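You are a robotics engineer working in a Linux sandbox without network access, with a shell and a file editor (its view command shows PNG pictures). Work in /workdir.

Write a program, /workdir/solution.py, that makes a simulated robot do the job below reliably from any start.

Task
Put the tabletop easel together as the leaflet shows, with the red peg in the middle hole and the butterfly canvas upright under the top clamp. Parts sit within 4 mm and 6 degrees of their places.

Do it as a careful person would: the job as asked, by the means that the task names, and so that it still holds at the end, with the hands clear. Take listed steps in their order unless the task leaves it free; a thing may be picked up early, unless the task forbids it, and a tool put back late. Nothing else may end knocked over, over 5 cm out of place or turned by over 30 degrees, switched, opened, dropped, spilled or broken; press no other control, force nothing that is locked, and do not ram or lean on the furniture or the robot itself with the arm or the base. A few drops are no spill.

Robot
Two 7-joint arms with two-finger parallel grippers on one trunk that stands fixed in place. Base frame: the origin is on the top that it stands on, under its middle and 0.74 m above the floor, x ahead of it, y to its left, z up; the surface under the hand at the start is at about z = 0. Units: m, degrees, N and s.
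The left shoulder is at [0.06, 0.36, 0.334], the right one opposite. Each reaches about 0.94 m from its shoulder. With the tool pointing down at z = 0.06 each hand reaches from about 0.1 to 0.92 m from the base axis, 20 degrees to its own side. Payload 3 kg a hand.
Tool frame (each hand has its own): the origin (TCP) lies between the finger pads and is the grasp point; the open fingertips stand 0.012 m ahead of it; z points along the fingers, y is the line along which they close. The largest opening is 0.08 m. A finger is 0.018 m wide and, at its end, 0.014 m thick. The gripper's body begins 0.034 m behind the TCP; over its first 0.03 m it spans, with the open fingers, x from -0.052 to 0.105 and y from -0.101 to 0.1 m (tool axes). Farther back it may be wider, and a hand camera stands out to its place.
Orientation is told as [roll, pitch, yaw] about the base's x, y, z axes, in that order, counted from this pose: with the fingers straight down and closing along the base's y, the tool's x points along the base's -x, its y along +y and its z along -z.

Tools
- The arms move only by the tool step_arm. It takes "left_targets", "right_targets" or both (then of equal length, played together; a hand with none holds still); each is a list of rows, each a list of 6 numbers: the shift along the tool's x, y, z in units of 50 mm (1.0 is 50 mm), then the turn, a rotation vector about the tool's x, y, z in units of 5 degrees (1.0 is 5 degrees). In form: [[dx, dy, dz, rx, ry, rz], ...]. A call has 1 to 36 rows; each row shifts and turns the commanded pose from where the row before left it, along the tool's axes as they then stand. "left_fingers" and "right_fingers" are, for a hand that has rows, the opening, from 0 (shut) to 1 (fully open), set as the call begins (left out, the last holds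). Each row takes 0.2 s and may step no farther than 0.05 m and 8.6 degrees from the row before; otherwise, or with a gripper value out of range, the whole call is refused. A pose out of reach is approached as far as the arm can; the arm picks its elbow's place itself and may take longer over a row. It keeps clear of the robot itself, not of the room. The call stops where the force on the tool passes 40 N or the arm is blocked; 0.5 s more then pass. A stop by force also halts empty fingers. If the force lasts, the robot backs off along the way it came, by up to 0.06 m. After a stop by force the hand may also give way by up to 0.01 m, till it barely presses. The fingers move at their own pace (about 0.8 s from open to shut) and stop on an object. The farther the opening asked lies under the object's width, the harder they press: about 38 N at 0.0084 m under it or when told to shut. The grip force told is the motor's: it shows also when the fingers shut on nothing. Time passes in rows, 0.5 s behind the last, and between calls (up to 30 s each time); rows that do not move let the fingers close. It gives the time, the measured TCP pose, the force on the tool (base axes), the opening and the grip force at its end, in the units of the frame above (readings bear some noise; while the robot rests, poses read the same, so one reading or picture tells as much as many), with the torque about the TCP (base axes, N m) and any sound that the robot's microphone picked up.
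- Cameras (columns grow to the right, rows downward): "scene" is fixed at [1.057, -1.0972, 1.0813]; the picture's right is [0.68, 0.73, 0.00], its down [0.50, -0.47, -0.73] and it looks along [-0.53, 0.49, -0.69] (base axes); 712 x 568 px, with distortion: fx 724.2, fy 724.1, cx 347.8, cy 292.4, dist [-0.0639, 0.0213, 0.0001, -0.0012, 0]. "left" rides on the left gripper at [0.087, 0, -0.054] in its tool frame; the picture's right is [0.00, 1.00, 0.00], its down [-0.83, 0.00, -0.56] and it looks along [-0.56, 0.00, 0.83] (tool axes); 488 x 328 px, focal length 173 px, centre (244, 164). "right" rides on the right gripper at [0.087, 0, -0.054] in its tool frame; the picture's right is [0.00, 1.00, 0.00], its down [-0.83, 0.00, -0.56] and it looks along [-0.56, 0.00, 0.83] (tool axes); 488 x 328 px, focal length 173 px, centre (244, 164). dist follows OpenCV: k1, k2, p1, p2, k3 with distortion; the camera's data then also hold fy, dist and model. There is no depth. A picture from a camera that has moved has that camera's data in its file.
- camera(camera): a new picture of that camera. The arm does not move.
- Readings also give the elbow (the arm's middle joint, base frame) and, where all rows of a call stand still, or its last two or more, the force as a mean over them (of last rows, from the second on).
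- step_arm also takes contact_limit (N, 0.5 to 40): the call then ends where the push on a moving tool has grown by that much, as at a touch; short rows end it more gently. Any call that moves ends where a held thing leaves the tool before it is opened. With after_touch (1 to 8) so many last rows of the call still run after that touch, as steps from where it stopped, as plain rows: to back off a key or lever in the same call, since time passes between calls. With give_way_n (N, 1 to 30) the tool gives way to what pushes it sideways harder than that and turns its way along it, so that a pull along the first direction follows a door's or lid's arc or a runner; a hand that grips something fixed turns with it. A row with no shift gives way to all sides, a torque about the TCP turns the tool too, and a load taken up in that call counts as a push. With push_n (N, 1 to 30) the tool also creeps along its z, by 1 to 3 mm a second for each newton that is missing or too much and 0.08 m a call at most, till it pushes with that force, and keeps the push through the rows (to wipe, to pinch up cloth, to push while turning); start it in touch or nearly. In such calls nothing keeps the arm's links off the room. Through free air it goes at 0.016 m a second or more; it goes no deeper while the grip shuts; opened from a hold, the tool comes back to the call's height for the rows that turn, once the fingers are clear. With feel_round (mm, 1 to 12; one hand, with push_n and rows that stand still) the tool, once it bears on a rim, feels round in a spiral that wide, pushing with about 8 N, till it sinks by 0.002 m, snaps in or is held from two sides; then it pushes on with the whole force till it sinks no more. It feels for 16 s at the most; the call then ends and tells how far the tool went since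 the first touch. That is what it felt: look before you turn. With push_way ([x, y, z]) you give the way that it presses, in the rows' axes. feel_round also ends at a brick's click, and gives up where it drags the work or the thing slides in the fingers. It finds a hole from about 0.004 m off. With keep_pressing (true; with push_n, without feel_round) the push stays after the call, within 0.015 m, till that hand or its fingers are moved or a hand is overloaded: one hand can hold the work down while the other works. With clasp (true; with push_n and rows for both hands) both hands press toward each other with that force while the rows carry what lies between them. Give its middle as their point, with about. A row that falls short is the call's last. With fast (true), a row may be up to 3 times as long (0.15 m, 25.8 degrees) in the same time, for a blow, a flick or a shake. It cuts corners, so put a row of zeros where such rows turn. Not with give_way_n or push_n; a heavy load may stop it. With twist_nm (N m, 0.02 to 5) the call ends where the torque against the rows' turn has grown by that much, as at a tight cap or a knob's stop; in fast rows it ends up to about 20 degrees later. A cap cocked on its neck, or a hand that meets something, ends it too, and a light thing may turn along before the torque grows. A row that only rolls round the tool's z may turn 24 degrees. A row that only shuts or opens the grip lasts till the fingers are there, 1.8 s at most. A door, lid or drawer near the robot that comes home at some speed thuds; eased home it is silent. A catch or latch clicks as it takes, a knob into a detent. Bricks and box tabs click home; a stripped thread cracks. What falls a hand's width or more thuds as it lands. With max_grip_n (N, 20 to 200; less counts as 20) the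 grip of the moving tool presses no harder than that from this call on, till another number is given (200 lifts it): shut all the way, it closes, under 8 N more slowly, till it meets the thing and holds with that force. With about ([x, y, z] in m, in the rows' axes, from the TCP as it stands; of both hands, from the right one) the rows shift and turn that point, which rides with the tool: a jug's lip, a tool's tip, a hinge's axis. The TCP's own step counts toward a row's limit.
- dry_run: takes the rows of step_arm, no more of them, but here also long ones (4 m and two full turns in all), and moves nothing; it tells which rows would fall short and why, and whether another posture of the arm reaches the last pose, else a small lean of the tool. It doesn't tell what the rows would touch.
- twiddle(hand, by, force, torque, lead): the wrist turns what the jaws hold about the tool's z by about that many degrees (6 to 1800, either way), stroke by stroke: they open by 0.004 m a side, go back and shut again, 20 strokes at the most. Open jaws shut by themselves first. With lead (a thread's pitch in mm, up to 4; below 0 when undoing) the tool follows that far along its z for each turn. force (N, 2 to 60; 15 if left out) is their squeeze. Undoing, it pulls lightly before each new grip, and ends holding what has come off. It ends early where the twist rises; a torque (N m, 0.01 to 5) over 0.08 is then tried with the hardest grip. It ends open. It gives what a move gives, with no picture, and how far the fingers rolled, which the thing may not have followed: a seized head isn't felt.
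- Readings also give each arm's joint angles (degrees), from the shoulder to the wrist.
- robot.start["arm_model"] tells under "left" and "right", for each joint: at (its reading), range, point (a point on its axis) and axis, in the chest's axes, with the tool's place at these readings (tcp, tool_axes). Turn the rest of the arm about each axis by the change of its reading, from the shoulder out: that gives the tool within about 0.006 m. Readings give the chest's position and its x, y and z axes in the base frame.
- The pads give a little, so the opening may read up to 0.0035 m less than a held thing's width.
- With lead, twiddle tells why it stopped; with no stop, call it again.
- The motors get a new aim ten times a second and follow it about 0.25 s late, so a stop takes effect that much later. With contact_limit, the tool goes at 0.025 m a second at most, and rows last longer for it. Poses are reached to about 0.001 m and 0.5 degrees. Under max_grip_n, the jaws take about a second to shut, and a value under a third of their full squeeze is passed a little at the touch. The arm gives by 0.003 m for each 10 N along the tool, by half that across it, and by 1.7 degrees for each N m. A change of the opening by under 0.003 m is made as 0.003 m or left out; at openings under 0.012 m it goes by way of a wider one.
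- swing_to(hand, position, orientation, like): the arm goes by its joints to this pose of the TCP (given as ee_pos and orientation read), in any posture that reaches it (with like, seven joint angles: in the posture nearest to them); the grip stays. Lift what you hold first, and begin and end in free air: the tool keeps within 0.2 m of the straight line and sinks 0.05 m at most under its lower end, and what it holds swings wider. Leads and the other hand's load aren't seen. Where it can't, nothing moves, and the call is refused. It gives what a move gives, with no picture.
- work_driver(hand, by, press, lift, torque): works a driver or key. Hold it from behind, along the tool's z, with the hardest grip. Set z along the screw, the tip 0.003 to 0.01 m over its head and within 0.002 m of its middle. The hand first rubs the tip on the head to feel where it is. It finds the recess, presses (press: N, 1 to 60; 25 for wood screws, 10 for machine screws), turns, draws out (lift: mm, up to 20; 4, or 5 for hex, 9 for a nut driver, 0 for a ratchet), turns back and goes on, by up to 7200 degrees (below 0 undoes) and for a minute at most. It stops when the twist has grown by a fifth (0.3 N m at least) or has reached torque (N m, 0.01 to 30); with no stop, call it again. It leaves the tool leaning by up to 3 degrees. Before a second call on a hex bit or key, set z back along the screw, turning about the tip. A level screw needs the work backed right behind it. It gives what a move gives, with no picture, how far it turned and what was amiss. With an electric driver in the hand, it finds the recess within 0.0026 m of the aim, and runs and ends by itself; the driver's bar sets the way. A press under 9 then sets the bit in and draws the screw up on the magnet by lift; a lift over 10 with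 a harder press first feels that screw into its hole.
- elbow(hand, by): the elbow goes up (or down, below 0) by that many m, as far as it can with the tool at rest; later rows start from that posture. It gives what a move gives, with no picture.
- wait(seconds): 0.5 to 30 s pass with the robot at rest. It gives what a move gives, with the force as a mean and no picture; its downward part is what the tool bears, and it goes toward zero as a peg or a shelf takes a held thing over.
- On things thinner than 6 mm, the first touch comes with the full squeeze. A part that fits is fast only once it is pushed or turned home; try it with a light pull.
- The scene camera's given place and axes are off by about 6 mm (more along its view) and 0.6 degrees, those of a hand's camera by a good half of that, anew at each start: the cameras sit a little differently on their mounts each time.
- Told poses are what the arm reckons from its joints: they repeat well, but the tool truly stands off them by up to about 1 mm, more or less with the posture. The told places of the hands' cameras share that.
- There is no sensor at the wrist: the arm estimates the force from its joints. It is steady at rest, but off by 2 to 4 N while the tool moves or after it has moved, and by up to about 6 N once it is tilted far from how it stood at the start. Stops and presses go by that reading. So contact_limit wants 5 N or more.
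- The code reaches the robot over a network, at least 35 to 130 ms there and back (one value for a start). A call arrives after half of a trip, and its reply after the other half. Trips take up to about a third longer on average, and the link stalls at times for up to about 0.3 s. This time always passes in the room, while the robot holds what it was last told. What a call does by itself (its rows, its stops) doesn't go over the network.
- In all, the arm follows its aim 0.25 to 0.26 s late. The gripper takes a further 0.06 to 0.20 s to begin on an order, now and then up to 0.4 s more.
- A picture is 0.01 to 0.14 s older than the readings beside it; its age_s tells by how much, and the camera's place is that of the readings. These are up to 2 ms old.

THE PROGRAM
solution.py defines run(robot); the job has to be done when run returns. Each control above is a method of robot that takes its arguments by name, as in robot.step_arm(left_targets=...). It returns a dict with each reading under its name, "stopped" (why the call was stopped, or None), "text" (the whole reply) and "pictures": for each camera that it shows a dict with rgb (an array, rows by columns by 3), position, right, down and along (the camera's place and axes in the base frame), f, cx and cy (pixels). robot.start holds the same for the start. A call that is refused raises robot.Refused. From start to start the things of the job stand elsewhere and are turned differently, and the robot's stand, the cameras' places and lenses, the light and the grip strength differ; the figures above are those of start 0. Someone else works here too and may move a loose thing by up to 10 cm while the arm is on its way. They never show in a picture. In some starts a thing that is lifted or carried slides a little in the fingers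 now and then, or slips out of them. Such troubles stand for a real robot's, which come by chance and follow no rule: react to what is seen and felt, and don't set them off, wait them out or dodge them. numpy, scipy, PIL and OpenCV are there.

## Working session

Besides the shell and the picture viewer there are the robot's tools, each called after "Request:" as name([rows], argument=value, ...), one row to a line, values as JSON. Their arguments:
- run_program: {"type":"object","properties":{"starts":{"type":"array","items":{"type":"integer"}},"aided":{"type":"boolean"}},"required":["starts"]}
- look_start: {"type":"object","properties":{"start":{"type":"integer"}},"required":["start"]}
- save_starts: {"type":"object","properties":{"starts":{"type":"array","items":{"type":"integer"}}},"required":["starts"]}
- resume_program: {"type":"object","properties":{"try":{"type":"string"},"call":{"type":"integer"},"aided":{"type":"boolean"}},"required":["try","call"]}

Start 0 reads:
clock: 0.0
left_ee_pos: [0.5901, -0.0774, 0.2996]
left_orientation: [-0.1, 0.0, 0.0]
left_wrist_force: [0.0, 0.0, 0.0]
left_ft_torque: [0.0, 0.0, 0.0]
left_grip_width: 0.0801
left_finger_force: 0.1
left_joint angles: [35.6, 26.2, 4.8, 87.0, -2.3, 66.8, 40.8]
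left_elbow: [0.2289, 0.23, 0.5811]
right_ee_pos: [0.391, -0.5667, 0.3408]
right_orientation: [0.0, 0.0, 0.0]
right_wrist_force: [0.0, 0.0, 0.0]
right_ft_torque: [0.0, 0.0, 0.0]
right_grip_width: 0.0801
right_finger_force: 0.1
right_joint angles: [-10.1, -30.1, -20.0, 145.4, -11.0, 63.5, -22.6]
right_elbow: [-0.0351, -0.3721, 0.646]
chest position: [0.0001, -0.0, 0.334]
chest axes: [[1.0, -0.0002, 0.0], [0.0002, 1.0, 0.0], [0.0, 0.0, 1.0]]
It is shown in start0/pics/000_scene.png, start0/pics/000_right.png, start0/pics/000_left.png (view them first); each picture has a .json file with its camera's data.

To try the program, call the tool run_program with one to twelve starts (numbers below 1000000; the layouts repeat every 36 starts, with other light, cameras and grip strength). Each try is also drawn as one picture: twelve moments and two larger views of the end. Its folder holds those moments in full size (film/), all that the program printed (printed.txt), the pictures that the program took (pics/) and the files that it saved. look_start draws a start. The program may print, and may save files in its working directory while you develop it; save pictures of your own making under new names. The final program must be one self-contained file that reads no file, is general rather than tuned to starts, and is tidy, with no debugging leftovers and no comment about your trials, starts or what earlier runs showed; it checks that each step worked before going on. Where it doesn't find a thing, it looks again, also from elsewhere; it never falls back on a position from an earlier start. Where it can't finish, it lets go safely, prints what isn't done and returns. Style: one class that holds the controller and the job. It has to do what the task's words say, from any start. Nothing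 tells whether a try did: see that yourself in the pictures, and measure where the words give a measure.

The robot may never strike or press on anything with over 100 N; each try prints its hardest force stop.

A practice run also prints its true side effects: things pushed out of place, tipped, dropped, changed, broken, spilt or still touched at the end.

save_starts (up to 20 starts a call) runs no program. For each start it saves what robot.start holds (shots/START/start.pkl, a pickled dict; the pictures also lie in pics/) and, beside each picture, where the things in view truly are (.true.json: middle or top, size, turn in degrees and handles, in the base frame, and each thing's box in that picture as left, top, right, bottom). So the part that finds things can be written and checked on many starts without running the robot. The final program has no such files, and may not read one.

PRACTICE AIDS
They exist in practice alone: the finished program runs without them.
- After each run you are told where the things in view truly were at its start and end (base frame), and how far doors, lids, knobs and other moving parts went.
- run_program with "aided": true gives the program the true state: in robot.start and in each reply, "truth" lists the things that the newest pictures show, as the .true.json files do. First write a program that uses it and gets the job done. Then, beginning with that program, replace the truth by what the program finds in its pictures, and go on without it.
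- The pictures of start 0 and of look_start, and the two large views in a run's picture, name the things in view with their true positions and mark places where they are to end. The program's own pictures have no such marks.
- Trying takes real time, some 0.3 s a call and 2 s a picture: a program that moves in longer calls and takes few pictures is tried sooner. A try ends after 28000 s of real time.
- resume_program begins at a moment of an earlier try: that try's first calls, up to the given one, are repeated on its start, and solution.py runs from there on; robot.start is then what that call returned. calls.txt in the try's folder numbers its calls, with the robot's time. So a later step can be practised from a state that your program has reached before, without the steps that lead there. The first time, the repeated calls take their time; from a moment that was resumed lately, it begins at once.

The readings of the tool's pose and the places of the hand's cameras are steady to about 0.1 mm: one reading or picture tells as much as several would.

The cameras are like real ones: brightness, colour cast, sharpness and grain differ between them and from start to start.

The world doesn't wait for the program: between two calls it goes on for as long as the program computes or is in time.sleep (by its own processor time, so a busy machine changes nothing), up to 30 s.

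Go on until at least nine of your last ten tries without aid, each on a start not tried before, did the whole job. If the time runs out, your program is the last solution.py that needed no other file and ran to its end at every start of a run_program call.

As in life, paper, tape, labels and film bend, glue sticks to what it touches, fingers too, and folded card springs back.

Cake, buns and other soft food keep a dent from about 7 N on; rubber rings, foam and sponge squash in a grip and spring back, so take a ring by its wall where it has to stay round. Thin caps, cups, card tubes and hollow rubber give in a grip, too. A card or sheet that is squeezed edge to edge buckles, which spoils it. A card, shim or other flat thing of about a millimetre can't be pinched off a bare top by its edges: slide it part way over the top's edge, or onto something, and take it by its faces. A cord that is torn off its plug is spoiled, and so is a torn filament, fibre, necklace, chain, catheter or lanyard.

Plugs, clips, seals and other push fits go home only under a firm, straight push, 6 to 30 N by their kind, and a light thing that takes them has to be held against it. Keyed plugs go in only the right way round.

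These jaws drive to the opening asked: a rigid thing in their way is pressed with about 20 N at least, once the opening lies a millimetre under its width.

```bash
cd /workdir; ls -laR . | head -100; cat start0/pics/*.json; nproc; python3 -V
```

```text
.:
total 16
drwxr-xr-x  4 agent agent 4096 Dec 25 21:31 .
drwxr-xr-x 22 root  root  4096 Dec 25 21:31 ..
drwxr-xr-x  2 agent agent 4096 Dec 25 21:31 pics
drwxr-xr-x  3 agent agent 4096 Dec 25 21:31 start0

./pics:
total 8
drwxr-xr-x 2 agent agent 4096 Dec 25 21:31 .
drwxr-xr-x 4 agent agent 4096 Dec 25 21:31 ..

./start0:
total 12
drwxr-xr-x 3 agent agent 4096 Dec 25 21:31 .
drwxr-xr-x 4 agent agent 4096 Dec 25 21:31 ..
drwxr-xr-x 2 agent agent 4096 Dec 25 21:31 pics

./start0/pics:
total 1024
drwxr-xr-x 2 agent agent   4096 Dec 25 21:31 .
drwxr-xr-x 3 agent agent   4096 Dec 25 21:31 ..
-rw-r--r-- 1 agent agent    198 Jan  1  1970 000_left.json
-rw-r--r-- 1 agent agent 239917 Jan  1  1970 000_left.png
-rw-r--r-- 1 agent agent    194 Jan  1  1970 000_right.json
-rw-r--r-- 1 agent agent 213437 Jan  1  1970 000_right.png
-rw-r--r-- 1 agent agent    275 Jan  1  1970 000_scene.json
-rw-r--r-- 1 agent agent 566398 Jan  1  1970 000_scene.png
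{"position": [0.5025, -0.0772, 0.3529], "right": [-0.0006, 1.0, -0.0015], "down": [0.8262, 0.0014, 0.5634], "along": [0.5634, -0.0009, -0.8262], "f": 172.8, "cx": 244.0, "cy": 164.0, "age_s": 0.037}{"position": [0.3034, -0.5668, 0.3941], "right": [-0.0007, 1.0, -0.0], "down": [0.8265, 0.0005, 0.5629], "along": [0.5629, 0.0003, -0.8265], "f": 172.8, "cx": 244.0, "cy": 164.0, "age_s": 0.025}{"position": [1.057, -1.0972, 1.0813], "right": [0.6781, 0.735, 0.0], "down": [0.5041, -0.4651, -0.7277], "along": [-0.5348, 0.4934, -0.6859], "f": 724.2, "cx": 347.8, "cy": 292.4, "fy": 724.1, "dist": [-0.0639, 0.0213, 0.0001, -0.0012, 0], "model": "radial", "age_s": 0.026}2
Python 3.13.15
```

View /workdir/start0/pics/000_scene.png

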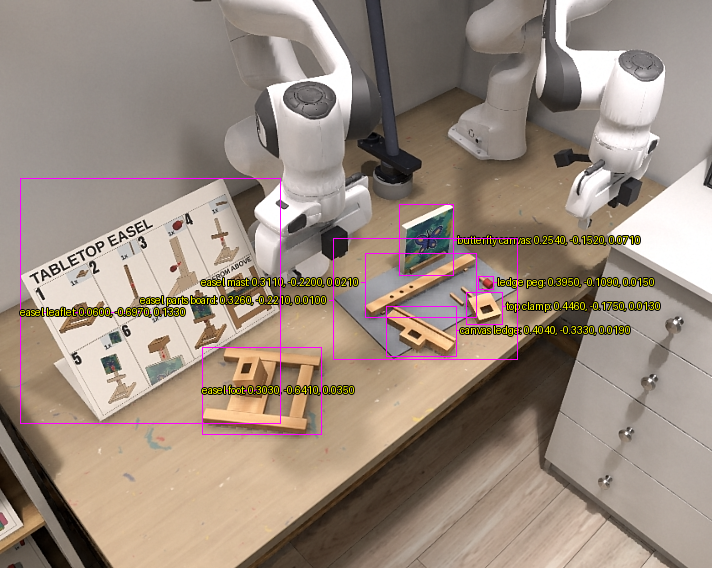

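View /workdir/start0/pics/000_right.png

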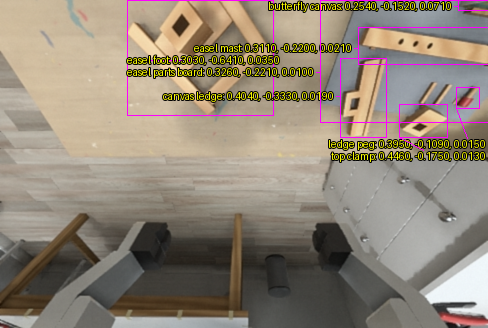

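View /workdir/start0/pics/000_left.png

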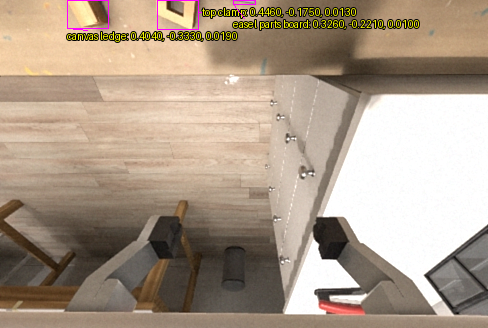

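Request:
save_starts(starts=[0,1,2,3,4,5,6,7,8,9,10,11,12,13,14,15,16,17,18,19])

```text
shots/0: start.pkl, pics/000_scene.true.json, pics/000_right.true.json, pics/000_left.true.json
shots/1: start.pkl, pics/000_scene.true.json, pics/000_right.true.json, pics/000_left.true.json
shots/2: start.pkl, pics/000_scene.true.json, pics/000_right.true.json, pics/000_left.true.json
shots/3: start.pkl, pics/000_scene.true.json, pics/000_right.true.json, pics/000_left.true.json
shots/4: start.pkl, pics/000_scene.true.json, pics/000_right.true.json, pics/000_left.true.json
shots/5: start.pkl, pics/000_scene.true.json, pics/000_right.true.json, pics/000_left.true.json
shots/6: start.pkl, pics/000_scene.true.json, pics/000_right.true.json, pics/000_left.true.json
shots/7: start.pkl, pics/000_scene.true.json, pics/000_right.true.json, pics/000_left.true.json
shots/8: start.pkl, pics/000_scene.true.json, pics/000_right.true.json, pics/000_left.true.json
shots/9: start.pkl, pics/000_scene.true.json, pics/000_right.true.json, pics/000_left.true.json
shots/10: start.pkl, pics/000_scene.true.json, pics/000_right.true.json, pics/000_left.true.json
shots/11: start.pkl, pics/000_scene.true.json, pics/000_right.true.json, pics/000_left.true.json
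shots/12: start.pkl, pics/000_scene.true.json, pics/000_right.true.json, pics/000_left.true.json
shots/13: start.pkl, pics/000_scene.true.json, pics/000_right.true.json, pics/000_left.true.json
shots/14: start.pkl, pics/000_scene.true.json, pics/000_right.true.json, pics/000_left.true.json
shots/15: start.pkl, pics/000_scene.true.json, pics/000_right.true.json, pics/000_left.true.json
shots/16: start.pkl, pics/000_scene.true.json, pics/000_right.true.json, pics/000_left.true.json
shots/17: start.pkl, pics/000_scene.true.json, pics/000_right.true.json, pics/000_left.true.json
shots/18: start.pkl, pics/000_scene.true.json, pics/000_right.true.json, pics/000_left.true.json
shots/19: start.pkl, pics/000_scene.true.json, pics/000_right.true.json, pics/000_left.true.json
```

```bash
cd /workdir; ls -R shots | head -40; cat shots/0/pics/*.true.json; python3 -c "
import pickle
d=pickle.load(open('shots/0/start.pkl','rb'))
for k,v in d.items():
    if k!='pictures': print(k, v)
print({k:{a:(b if a!='rgb' else b.shape) for a,b in v.items()} for k,v in d['pictures'].items()})
"; pip list 2>/dev/null
```

```text
shots:
0
1
10
11
12
13
14
15
16
17
18
19
2
3
4
5
6
7
8
9

shots/0:
pics
start.pkl

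shots/0/pics:
000_left.json
000_left.png
000_left.true.json
000_right.json
000_right.png
000_right.true.json
000_scene.json
000_scene.png
000_scene.true.json

shots/1:
pics
start.pkl
{"time_s": 0.0, "things": [{"name": "easel foot", "centre": [0.303, -0.641, 0.035], "size": [0.174, 0.19, 0.07], "yaw": 130.0, "tilt": 0, "foot_top_z": [0.0, 0.07]}, {"name": "easel mast", "centre": [0.311, -0.22, 0.021], "size": [0.024, 0.016, 0.29], "yaw": 173.0, "tilt": 90, "foot_top_z": [0.013, 0.029]}, {"name": "ledge peg", "centre": [0.395, -0.109, 0.015], "size": [0.017, 0.017, 0.038], "yaw": 83.0, "tilt": 90, "foot_top_z": [0.006, 0.023]}, {"name": "canvas ledge", "centre": [0.404, -0.333, 0.019], "size": [0.15, 0.055, 0.025], "yaw": -171.0, "tilt": 0, "foot_top_z": [0.006, 0.031], "box": [67, 0, 108, 28]}, {"name": "butterfly canvas", "centre": [0.254, -0.152, 0.071], "size": [0.13, 0.017, 0.13], "yaw": 83.0, "tilt": 0, "foot_top_z": [0.006, 0.136]}, {"name": "top clamp", "centre": [0.446, -0.175, 0.013], "size": [0.052, 0.055, 0.025], "yaw": -111.0, "tilt": 15, "foot_top_z": [-0.007, 0.032], "box": [157, 0, 198, 29]}, {"name": "easel parts board", "centre": [0.326, -0.221, 0.01], "size": [0.34, 0.21, 0.02], "yaw": 83.0, "tilt": 0, "foot_top_z": [0.0, 0.02], "box": [233, 0, 255, 4]}, {"name": "easel leaflet", "centre": [0.06, -0.697, 0.133], "size": [0.42, 0.193, 0.265], "yaw": 90.0, "tilt": 0, "foot_top_z": [0.0, 0.265]}]}{"time_s": 0.0, "things": [{"name": "easel foot", "centre": [0.303, -0.641, 0.035], "size": [0.174, 0.19, 0.07], "yaw": 130.0, "tilt": 0, "foot_top_z": [0.0, 0.07], "box": [127, 0, 273, 115]}, {"name": "easel mast", "centre": [0.311, -0.22, 0.021], "size": [0.024, 0.016, 0.29], "yaw": 173.0, "tilt": 90, "foot_top_z": [0.013, 0.029], "box": [358, 27, 488, 64]}, {"name":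 "ledge peg", "centre": [0.395, -0.109, 0.015], "size": [0.017, 0.017, 0.038], "yaw": 83.0, "tilt": 90, "foot_top_z": [0.006, 0.023], "box": [456, 87, 479, 108]}, {"name": "canvas ledge", "centre": [0.404, -0.333, 0.019], "size": [0.15, 0.055, 0.025], "yaw": -171.0, "tilt": 0, "foot_top_z": [0.006, 0.031], "box": [340, 58, 386, 137]}, {"name": "butterfly canvas", "centre": [0.254, -0.152, 0.071], "size": [0.13, 0.017, 0.13], "yaw": 83.0, "tilt": 0, "foot_top_z": [0.006, 0.136], "box": [458, 0, 488, 10]}, {"name": "top clamp", "centre": [0.446, -0.175, 0.013], "size": [0.052, 0.055, 0.025], "yaw": -111.0, "tilt": 15, "foot_top_z": [-0.007, 0.032], "box": [399, 104, 447, 137]}, {"name": "easel parts board", "centre": [0.326, -0.221, 0.01], "size": [0.34, 0.21, 0.02], "yaw": 83.0, "tilt": 0, "foot_top_z": [0.0, 0.02], "box": [320, 0, 488, 122]}, {"name": "easel leaflet", "centre": [0.06, -0.697, 0.133], "size": [0.42, 0.193, 0.265], "yaw": 90.0, "tilt": 0, "foot_top_z": [0.0, 0.265]}]}{"time_s": 0.0, "things": [{"name": "easel foot", "centre": [0.303, -0.641, 0.035], "size": [0.174, 0.19, 0.07], "yaw": 130.0, "tilt": 0, "foot_top_z": [0.0, 0.07], "box": [202, 347, 321, 434]}, {"name": "easel mast", "centre": [0.311, -0.22, 0.021], "size": [0.024, 0.016, 0.29], "yaw": 173.0, "tilt": 90, "foot_top_z": [0.013, 0.029], "box": [365, 253, 476, 317]}, {"name": "ledge peg", "centre": [0.395, -0.109, 0.015], "size": [0.017, 0.017, 0.038], "yaw": 83.0, "tilt": 90, "foot_top_z": [0.006, 0.023], "box": [478, 276, 493, 289]}, {"name": "canvas ledge", "centre": [0.404, -0.333, 0.019], "size": [0.15, 0.055, 0.025], "yaw": -171.0, "tilt": 0, "foot_top_z": [0.006, 0.031], "box": [386, 306, 456, 356]}, {"name": "butterfly canvas", "centre": [0.254, -0.152, 0.071], "size": [0.13, 0.017, 0.13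], "yaw": 83.0, "tilt": 0, "foot_top_z": [0.006, 0.136], "box": [399, 204, 453, 275]}, {"name": "top clamp", "centre": [0.446, -0.175, 0.013], "size": [0.052, 0.055, 0.025], "yaw": -111.0, "tilt": 15, "foot_top_z": [-0.007, 0.032], "box": [466, 292, 502, 324]}, {"name": "easel parts board", "centre": [0.326, -0.221, 0.01], "size": [0.34, 0.21, 0.02], "yaw": 83.0, "tilt": 0, "foot_top_z": [0.0, 0.02], "box": [333, 238, 517, 359]}, {"name": "easel leaflet", "centre": [0.06, -0.697, 0.133], "size": [0.42, 0.193, 0.265], "yaw": 90.0, "tilt": 0, "foot_top_z": [0.0, 0.265], "box": [20, 178, 280, 423]}]}stopped None
text clock: 0.0
left_ee_pos: [0.5901, -0.0774, 0.2996]
left_orientation: [-0.1, 0.0, 0.0]
left_wrist_force: [0.0, 0.0, 0.0]
left_ft_torque: [0.0, 0.0, 0.0]
left_grip_width: 0.0801
left_finger_force: 0.1
left_joint angles: [35.6, 26.2, 4.8, 87.0, -2.3, 66.8, 40.8]
left_elbow: [0.2289, 0.23, 0.5811]
right_ee_pos: [0.391, -0.5667, 0.3408]
right_orientation: [0.0, 0.0, 0.0]
right_wrist_force: [0.0, 0.0, 0.0]
right_ft_torque: [0.0, 0.0, 0.0]
right_grip_width: 0.0801
right_finger_force: 0.1
right_joint angles: [-10.1, -30.1, -20.0, 145.4, -11.0, 63.5, -22.6]
right_elbow: [-0.0351, -0.3721, 0.646]
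chest position: [0.0001, -0.0, 0.334]
chest axes: [[1.0, -0.0002, 0.0], [0.0002, 1.0, 0.0], [0.0, 0.0, 1.0]]
clock 0.0
left_ee_pos [0.5901, -0.0774, 0.2996]
left_orientation [-0.1, 0.0, 0.0]
left_wrist_force [0.0, 0.0, 0.0]
left_ft_torque [0.0, 0.0, 0.0]
left_grip_width 0.0801
left_finger_force 0.1
left_joint angles [35.6, 26.2, 4.8, 87.0, -2.3, 66.8, 40.8]
left_elbow [0.2289, 0.23, 0.5811]
right_ee_pos [0.391, -0.5667, 0.3408]
right_orientation [0.0, 0.0, 0.0]
right_wrist_force [0.0, 0.0, 0.0]
right_ft_torque [0.0, 0.0, 0.0]
right_grip_width 0.0801
right_finger_force 0.1
right_joint angles [-10.1, -30.1, -20.0, 145.4, -11.0, 63.5, -22.6]
right_elbow [-0.0351, -0.3721, 0.646]
chest position [0.0001, -0.0, 0.334]
chest axes [[1.0, -0.0002, 0.0], [0.0002, 1.0, 0.0], [0.0, 0.0, 1.0]]
arm_model {'left': {'at': [35.62, 26.19, 4.79, 87.0, -2.27, 66.83, 40.82], 'range': [[-164.0, 164.0], [-99.0, 99.0], [-164.0, 164.0], [6.0, 174.0], [-164.0, 164.0], [-33.0, 179.0], [-209.0, 119.0]], 'point': [[0.06, 0.36, 0.0], [0.06, 0.36, 0.0], [0.1734, 0.2788, 0.2836], [0.2293, 0.2302, 0.2473], [0.5232, -0.0194, 0.1725], [0.5232, -0.0194, 0.1725], [0.5899, -0.077, 0.0656]], 'axis': [[0.0, 0.0, -1.0], [0.5825, 0.8129, 0.0], [-0.3588, 0.2571, -0.8973], [0.6414, 0.7664, -0.0369], [-0.696, 0.6014, 0.3923], [0.6536, 0.7568, -0.0005], [-0.0007, 0.0013, 1.0]], 'slides': [False, False, False, False, False, False, False], 'tcp': [0.59, -0.0772, -0.0344], 'tool_axes': [[-1.0, -0.0001, -0.0007], [-0.0001, 1.0, -0.0013], [0.0007, -0.0013, -1.0]]}, 'right': {'at': [-10.1, -30.06, -20.03, 145.41, -11.04, 63.55, -22.63], 'range': [[-164.0, 164.0], [-99.0, 99.0], [-164.0, 164.0], [6.0, 174.0], [-164.0, 164.0], [-33.0, 179.0], [-209.0, 119.0]], 'point': [[0.06, -0.36, 0.0], [0.06, -0.36, 0.0], [-0.0958, -0.3322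, 0.2735], [-0.0348, -0.3718, 0.3124], [0.3097, -0.5327, 0.2138], [0.3097, -0.5327, 0.2138], [0.391, -0.5666, 0.1069]], 'axis': [[0.0, 0.0, 1.0], [0.1754, 0.9845, 0.0], [-0.4932, 0.0879, 0.8655], [0.4567, 0.8729, 0.1716], [0.8263, -0.3448, -0.4453], [0.3852, 0.9228, 0.0002], [0.0002, 0.0001, -1.0]], 'slides': [False, False, False, False, False, False, False], 'tcp': [0.391, -0.5666, 0.0069], 'tool_axes': [[-1.0, 0.0004, -0.0002], [0.0004, 1.0, 0.0001], [0.0002, 0.0001, -1.0]]}}
{'scene': {'position': array([ 1.057 , -1.0972,  1.0813]), 'right': array([0.6781, 0.735 , 0.    ]), 'down': array([ 0.5041, -0.4651, -0.7277]), 'along': array([-0.5348,  0.4934, -0.6859]), 'f': 724.2, 'cx': 347.8, 'cy': 292.4, 'fy': 724.1, 'dist': array([-0.0639,  0.0213,  0.0001, -0.0012,  0.    ]), 'model': 'radial', 'age_s': 0.026, 'rgb': (568, 712, 3)}, 'right': {'position': array([ 0.3034, -0.5668,  0.3941]), 'right': array([-7.e-04,  1.e+00, -0.e+00]), 'down': array([8.265e-01, 5.000e-04, 5.629e-01]), 'along': array([ 5.629e-01,  3.000e-04, -8.265e-01]), 'f': 172.8, 'cx': 244.0, 'cy': 164.0, 'age_s': 0.025, 'rgb': (328, 488, 3)}, 'left': {'position': array([ 0.5025, -0.0772,  0.3529]), 'right': array([-6.0e-04,  1.0e+00, -1.5e-03]), 'down': array([0.8262, 0.0014, 0.5634]), 'along': array([ 0.5634, -0.0009, -0.8262]), 'f': 172.8, 'cx': 244.0, 'cy': 164.0, 'age_s': 0.037, 'rgb': (328, 488, 3)}}
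```

Request:
save_starts(starts=[20,21,22,23,24,25,26,27,28,29,30,31,32,33,34,35])

```text
shots/20: start.pkl, pics/000_scene.true.json, pics/000_right.true.json, pics/000_left.true.json
shots/21: start.pkl, pics/000_scene.true.json, pics/000_right.true.json, pics/000_left.true.json
shots/22: start.pkl, pics/000_scene.true.json, pics/000_right.true.json, pics/000_left.true.json
shots/23: start.pkl, pics/000_scene.true.json, pics/000_right.true.json, pics/000_left.true.json
shots/24: start.pkl, pics/000_scene.true.json, pics/000_right.true.json, pics/000_left.true.json
shots/25: start.pkl, pics/000_scene.true.json, pics/000_right.true.json, pics/000_left.true.json
shots/26: start.pkl, pics/000_scene.true.json, pics/000_right.true.json, pics/000_left.true.json
shots/27: start.pkl, pics/000_scene.true.json, pics/000_right.true.json, pics/000_left.true.json
shots/28: start.pkl, pics/000_scene.true.json, pics/000_right.true.json, pics/000_left.true.json
shots/29: start.pkl, pics/000_scene.true.json, pics/000_right.true.json, pics/000_left.true.json
shots/30: start.pkl, pics/000_scene.true.json, pics/000_right.true.json, pics/000_left.true.json
shots/31: start.pkl, pics/000_scene.true.json, pics/000_right.true.json, pics/000_left.true.json
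shots/32: start.pkl, pics/000_scene.true.json, pics/000_right.true.json, pics/000_left.true.json
shots/33: start.pkl, pics/000_scene.true.json, pics/000_right.true.json, pics/000_left.true.json
shots/34: start.pkl, pics/000_scene.true.json, pics/000_right.true.json, pics/000_left.true.json
shots/35: start.pkl, pics/000_scene.true.json, pics/000_right.true.json, pics/000_left.true.json
```

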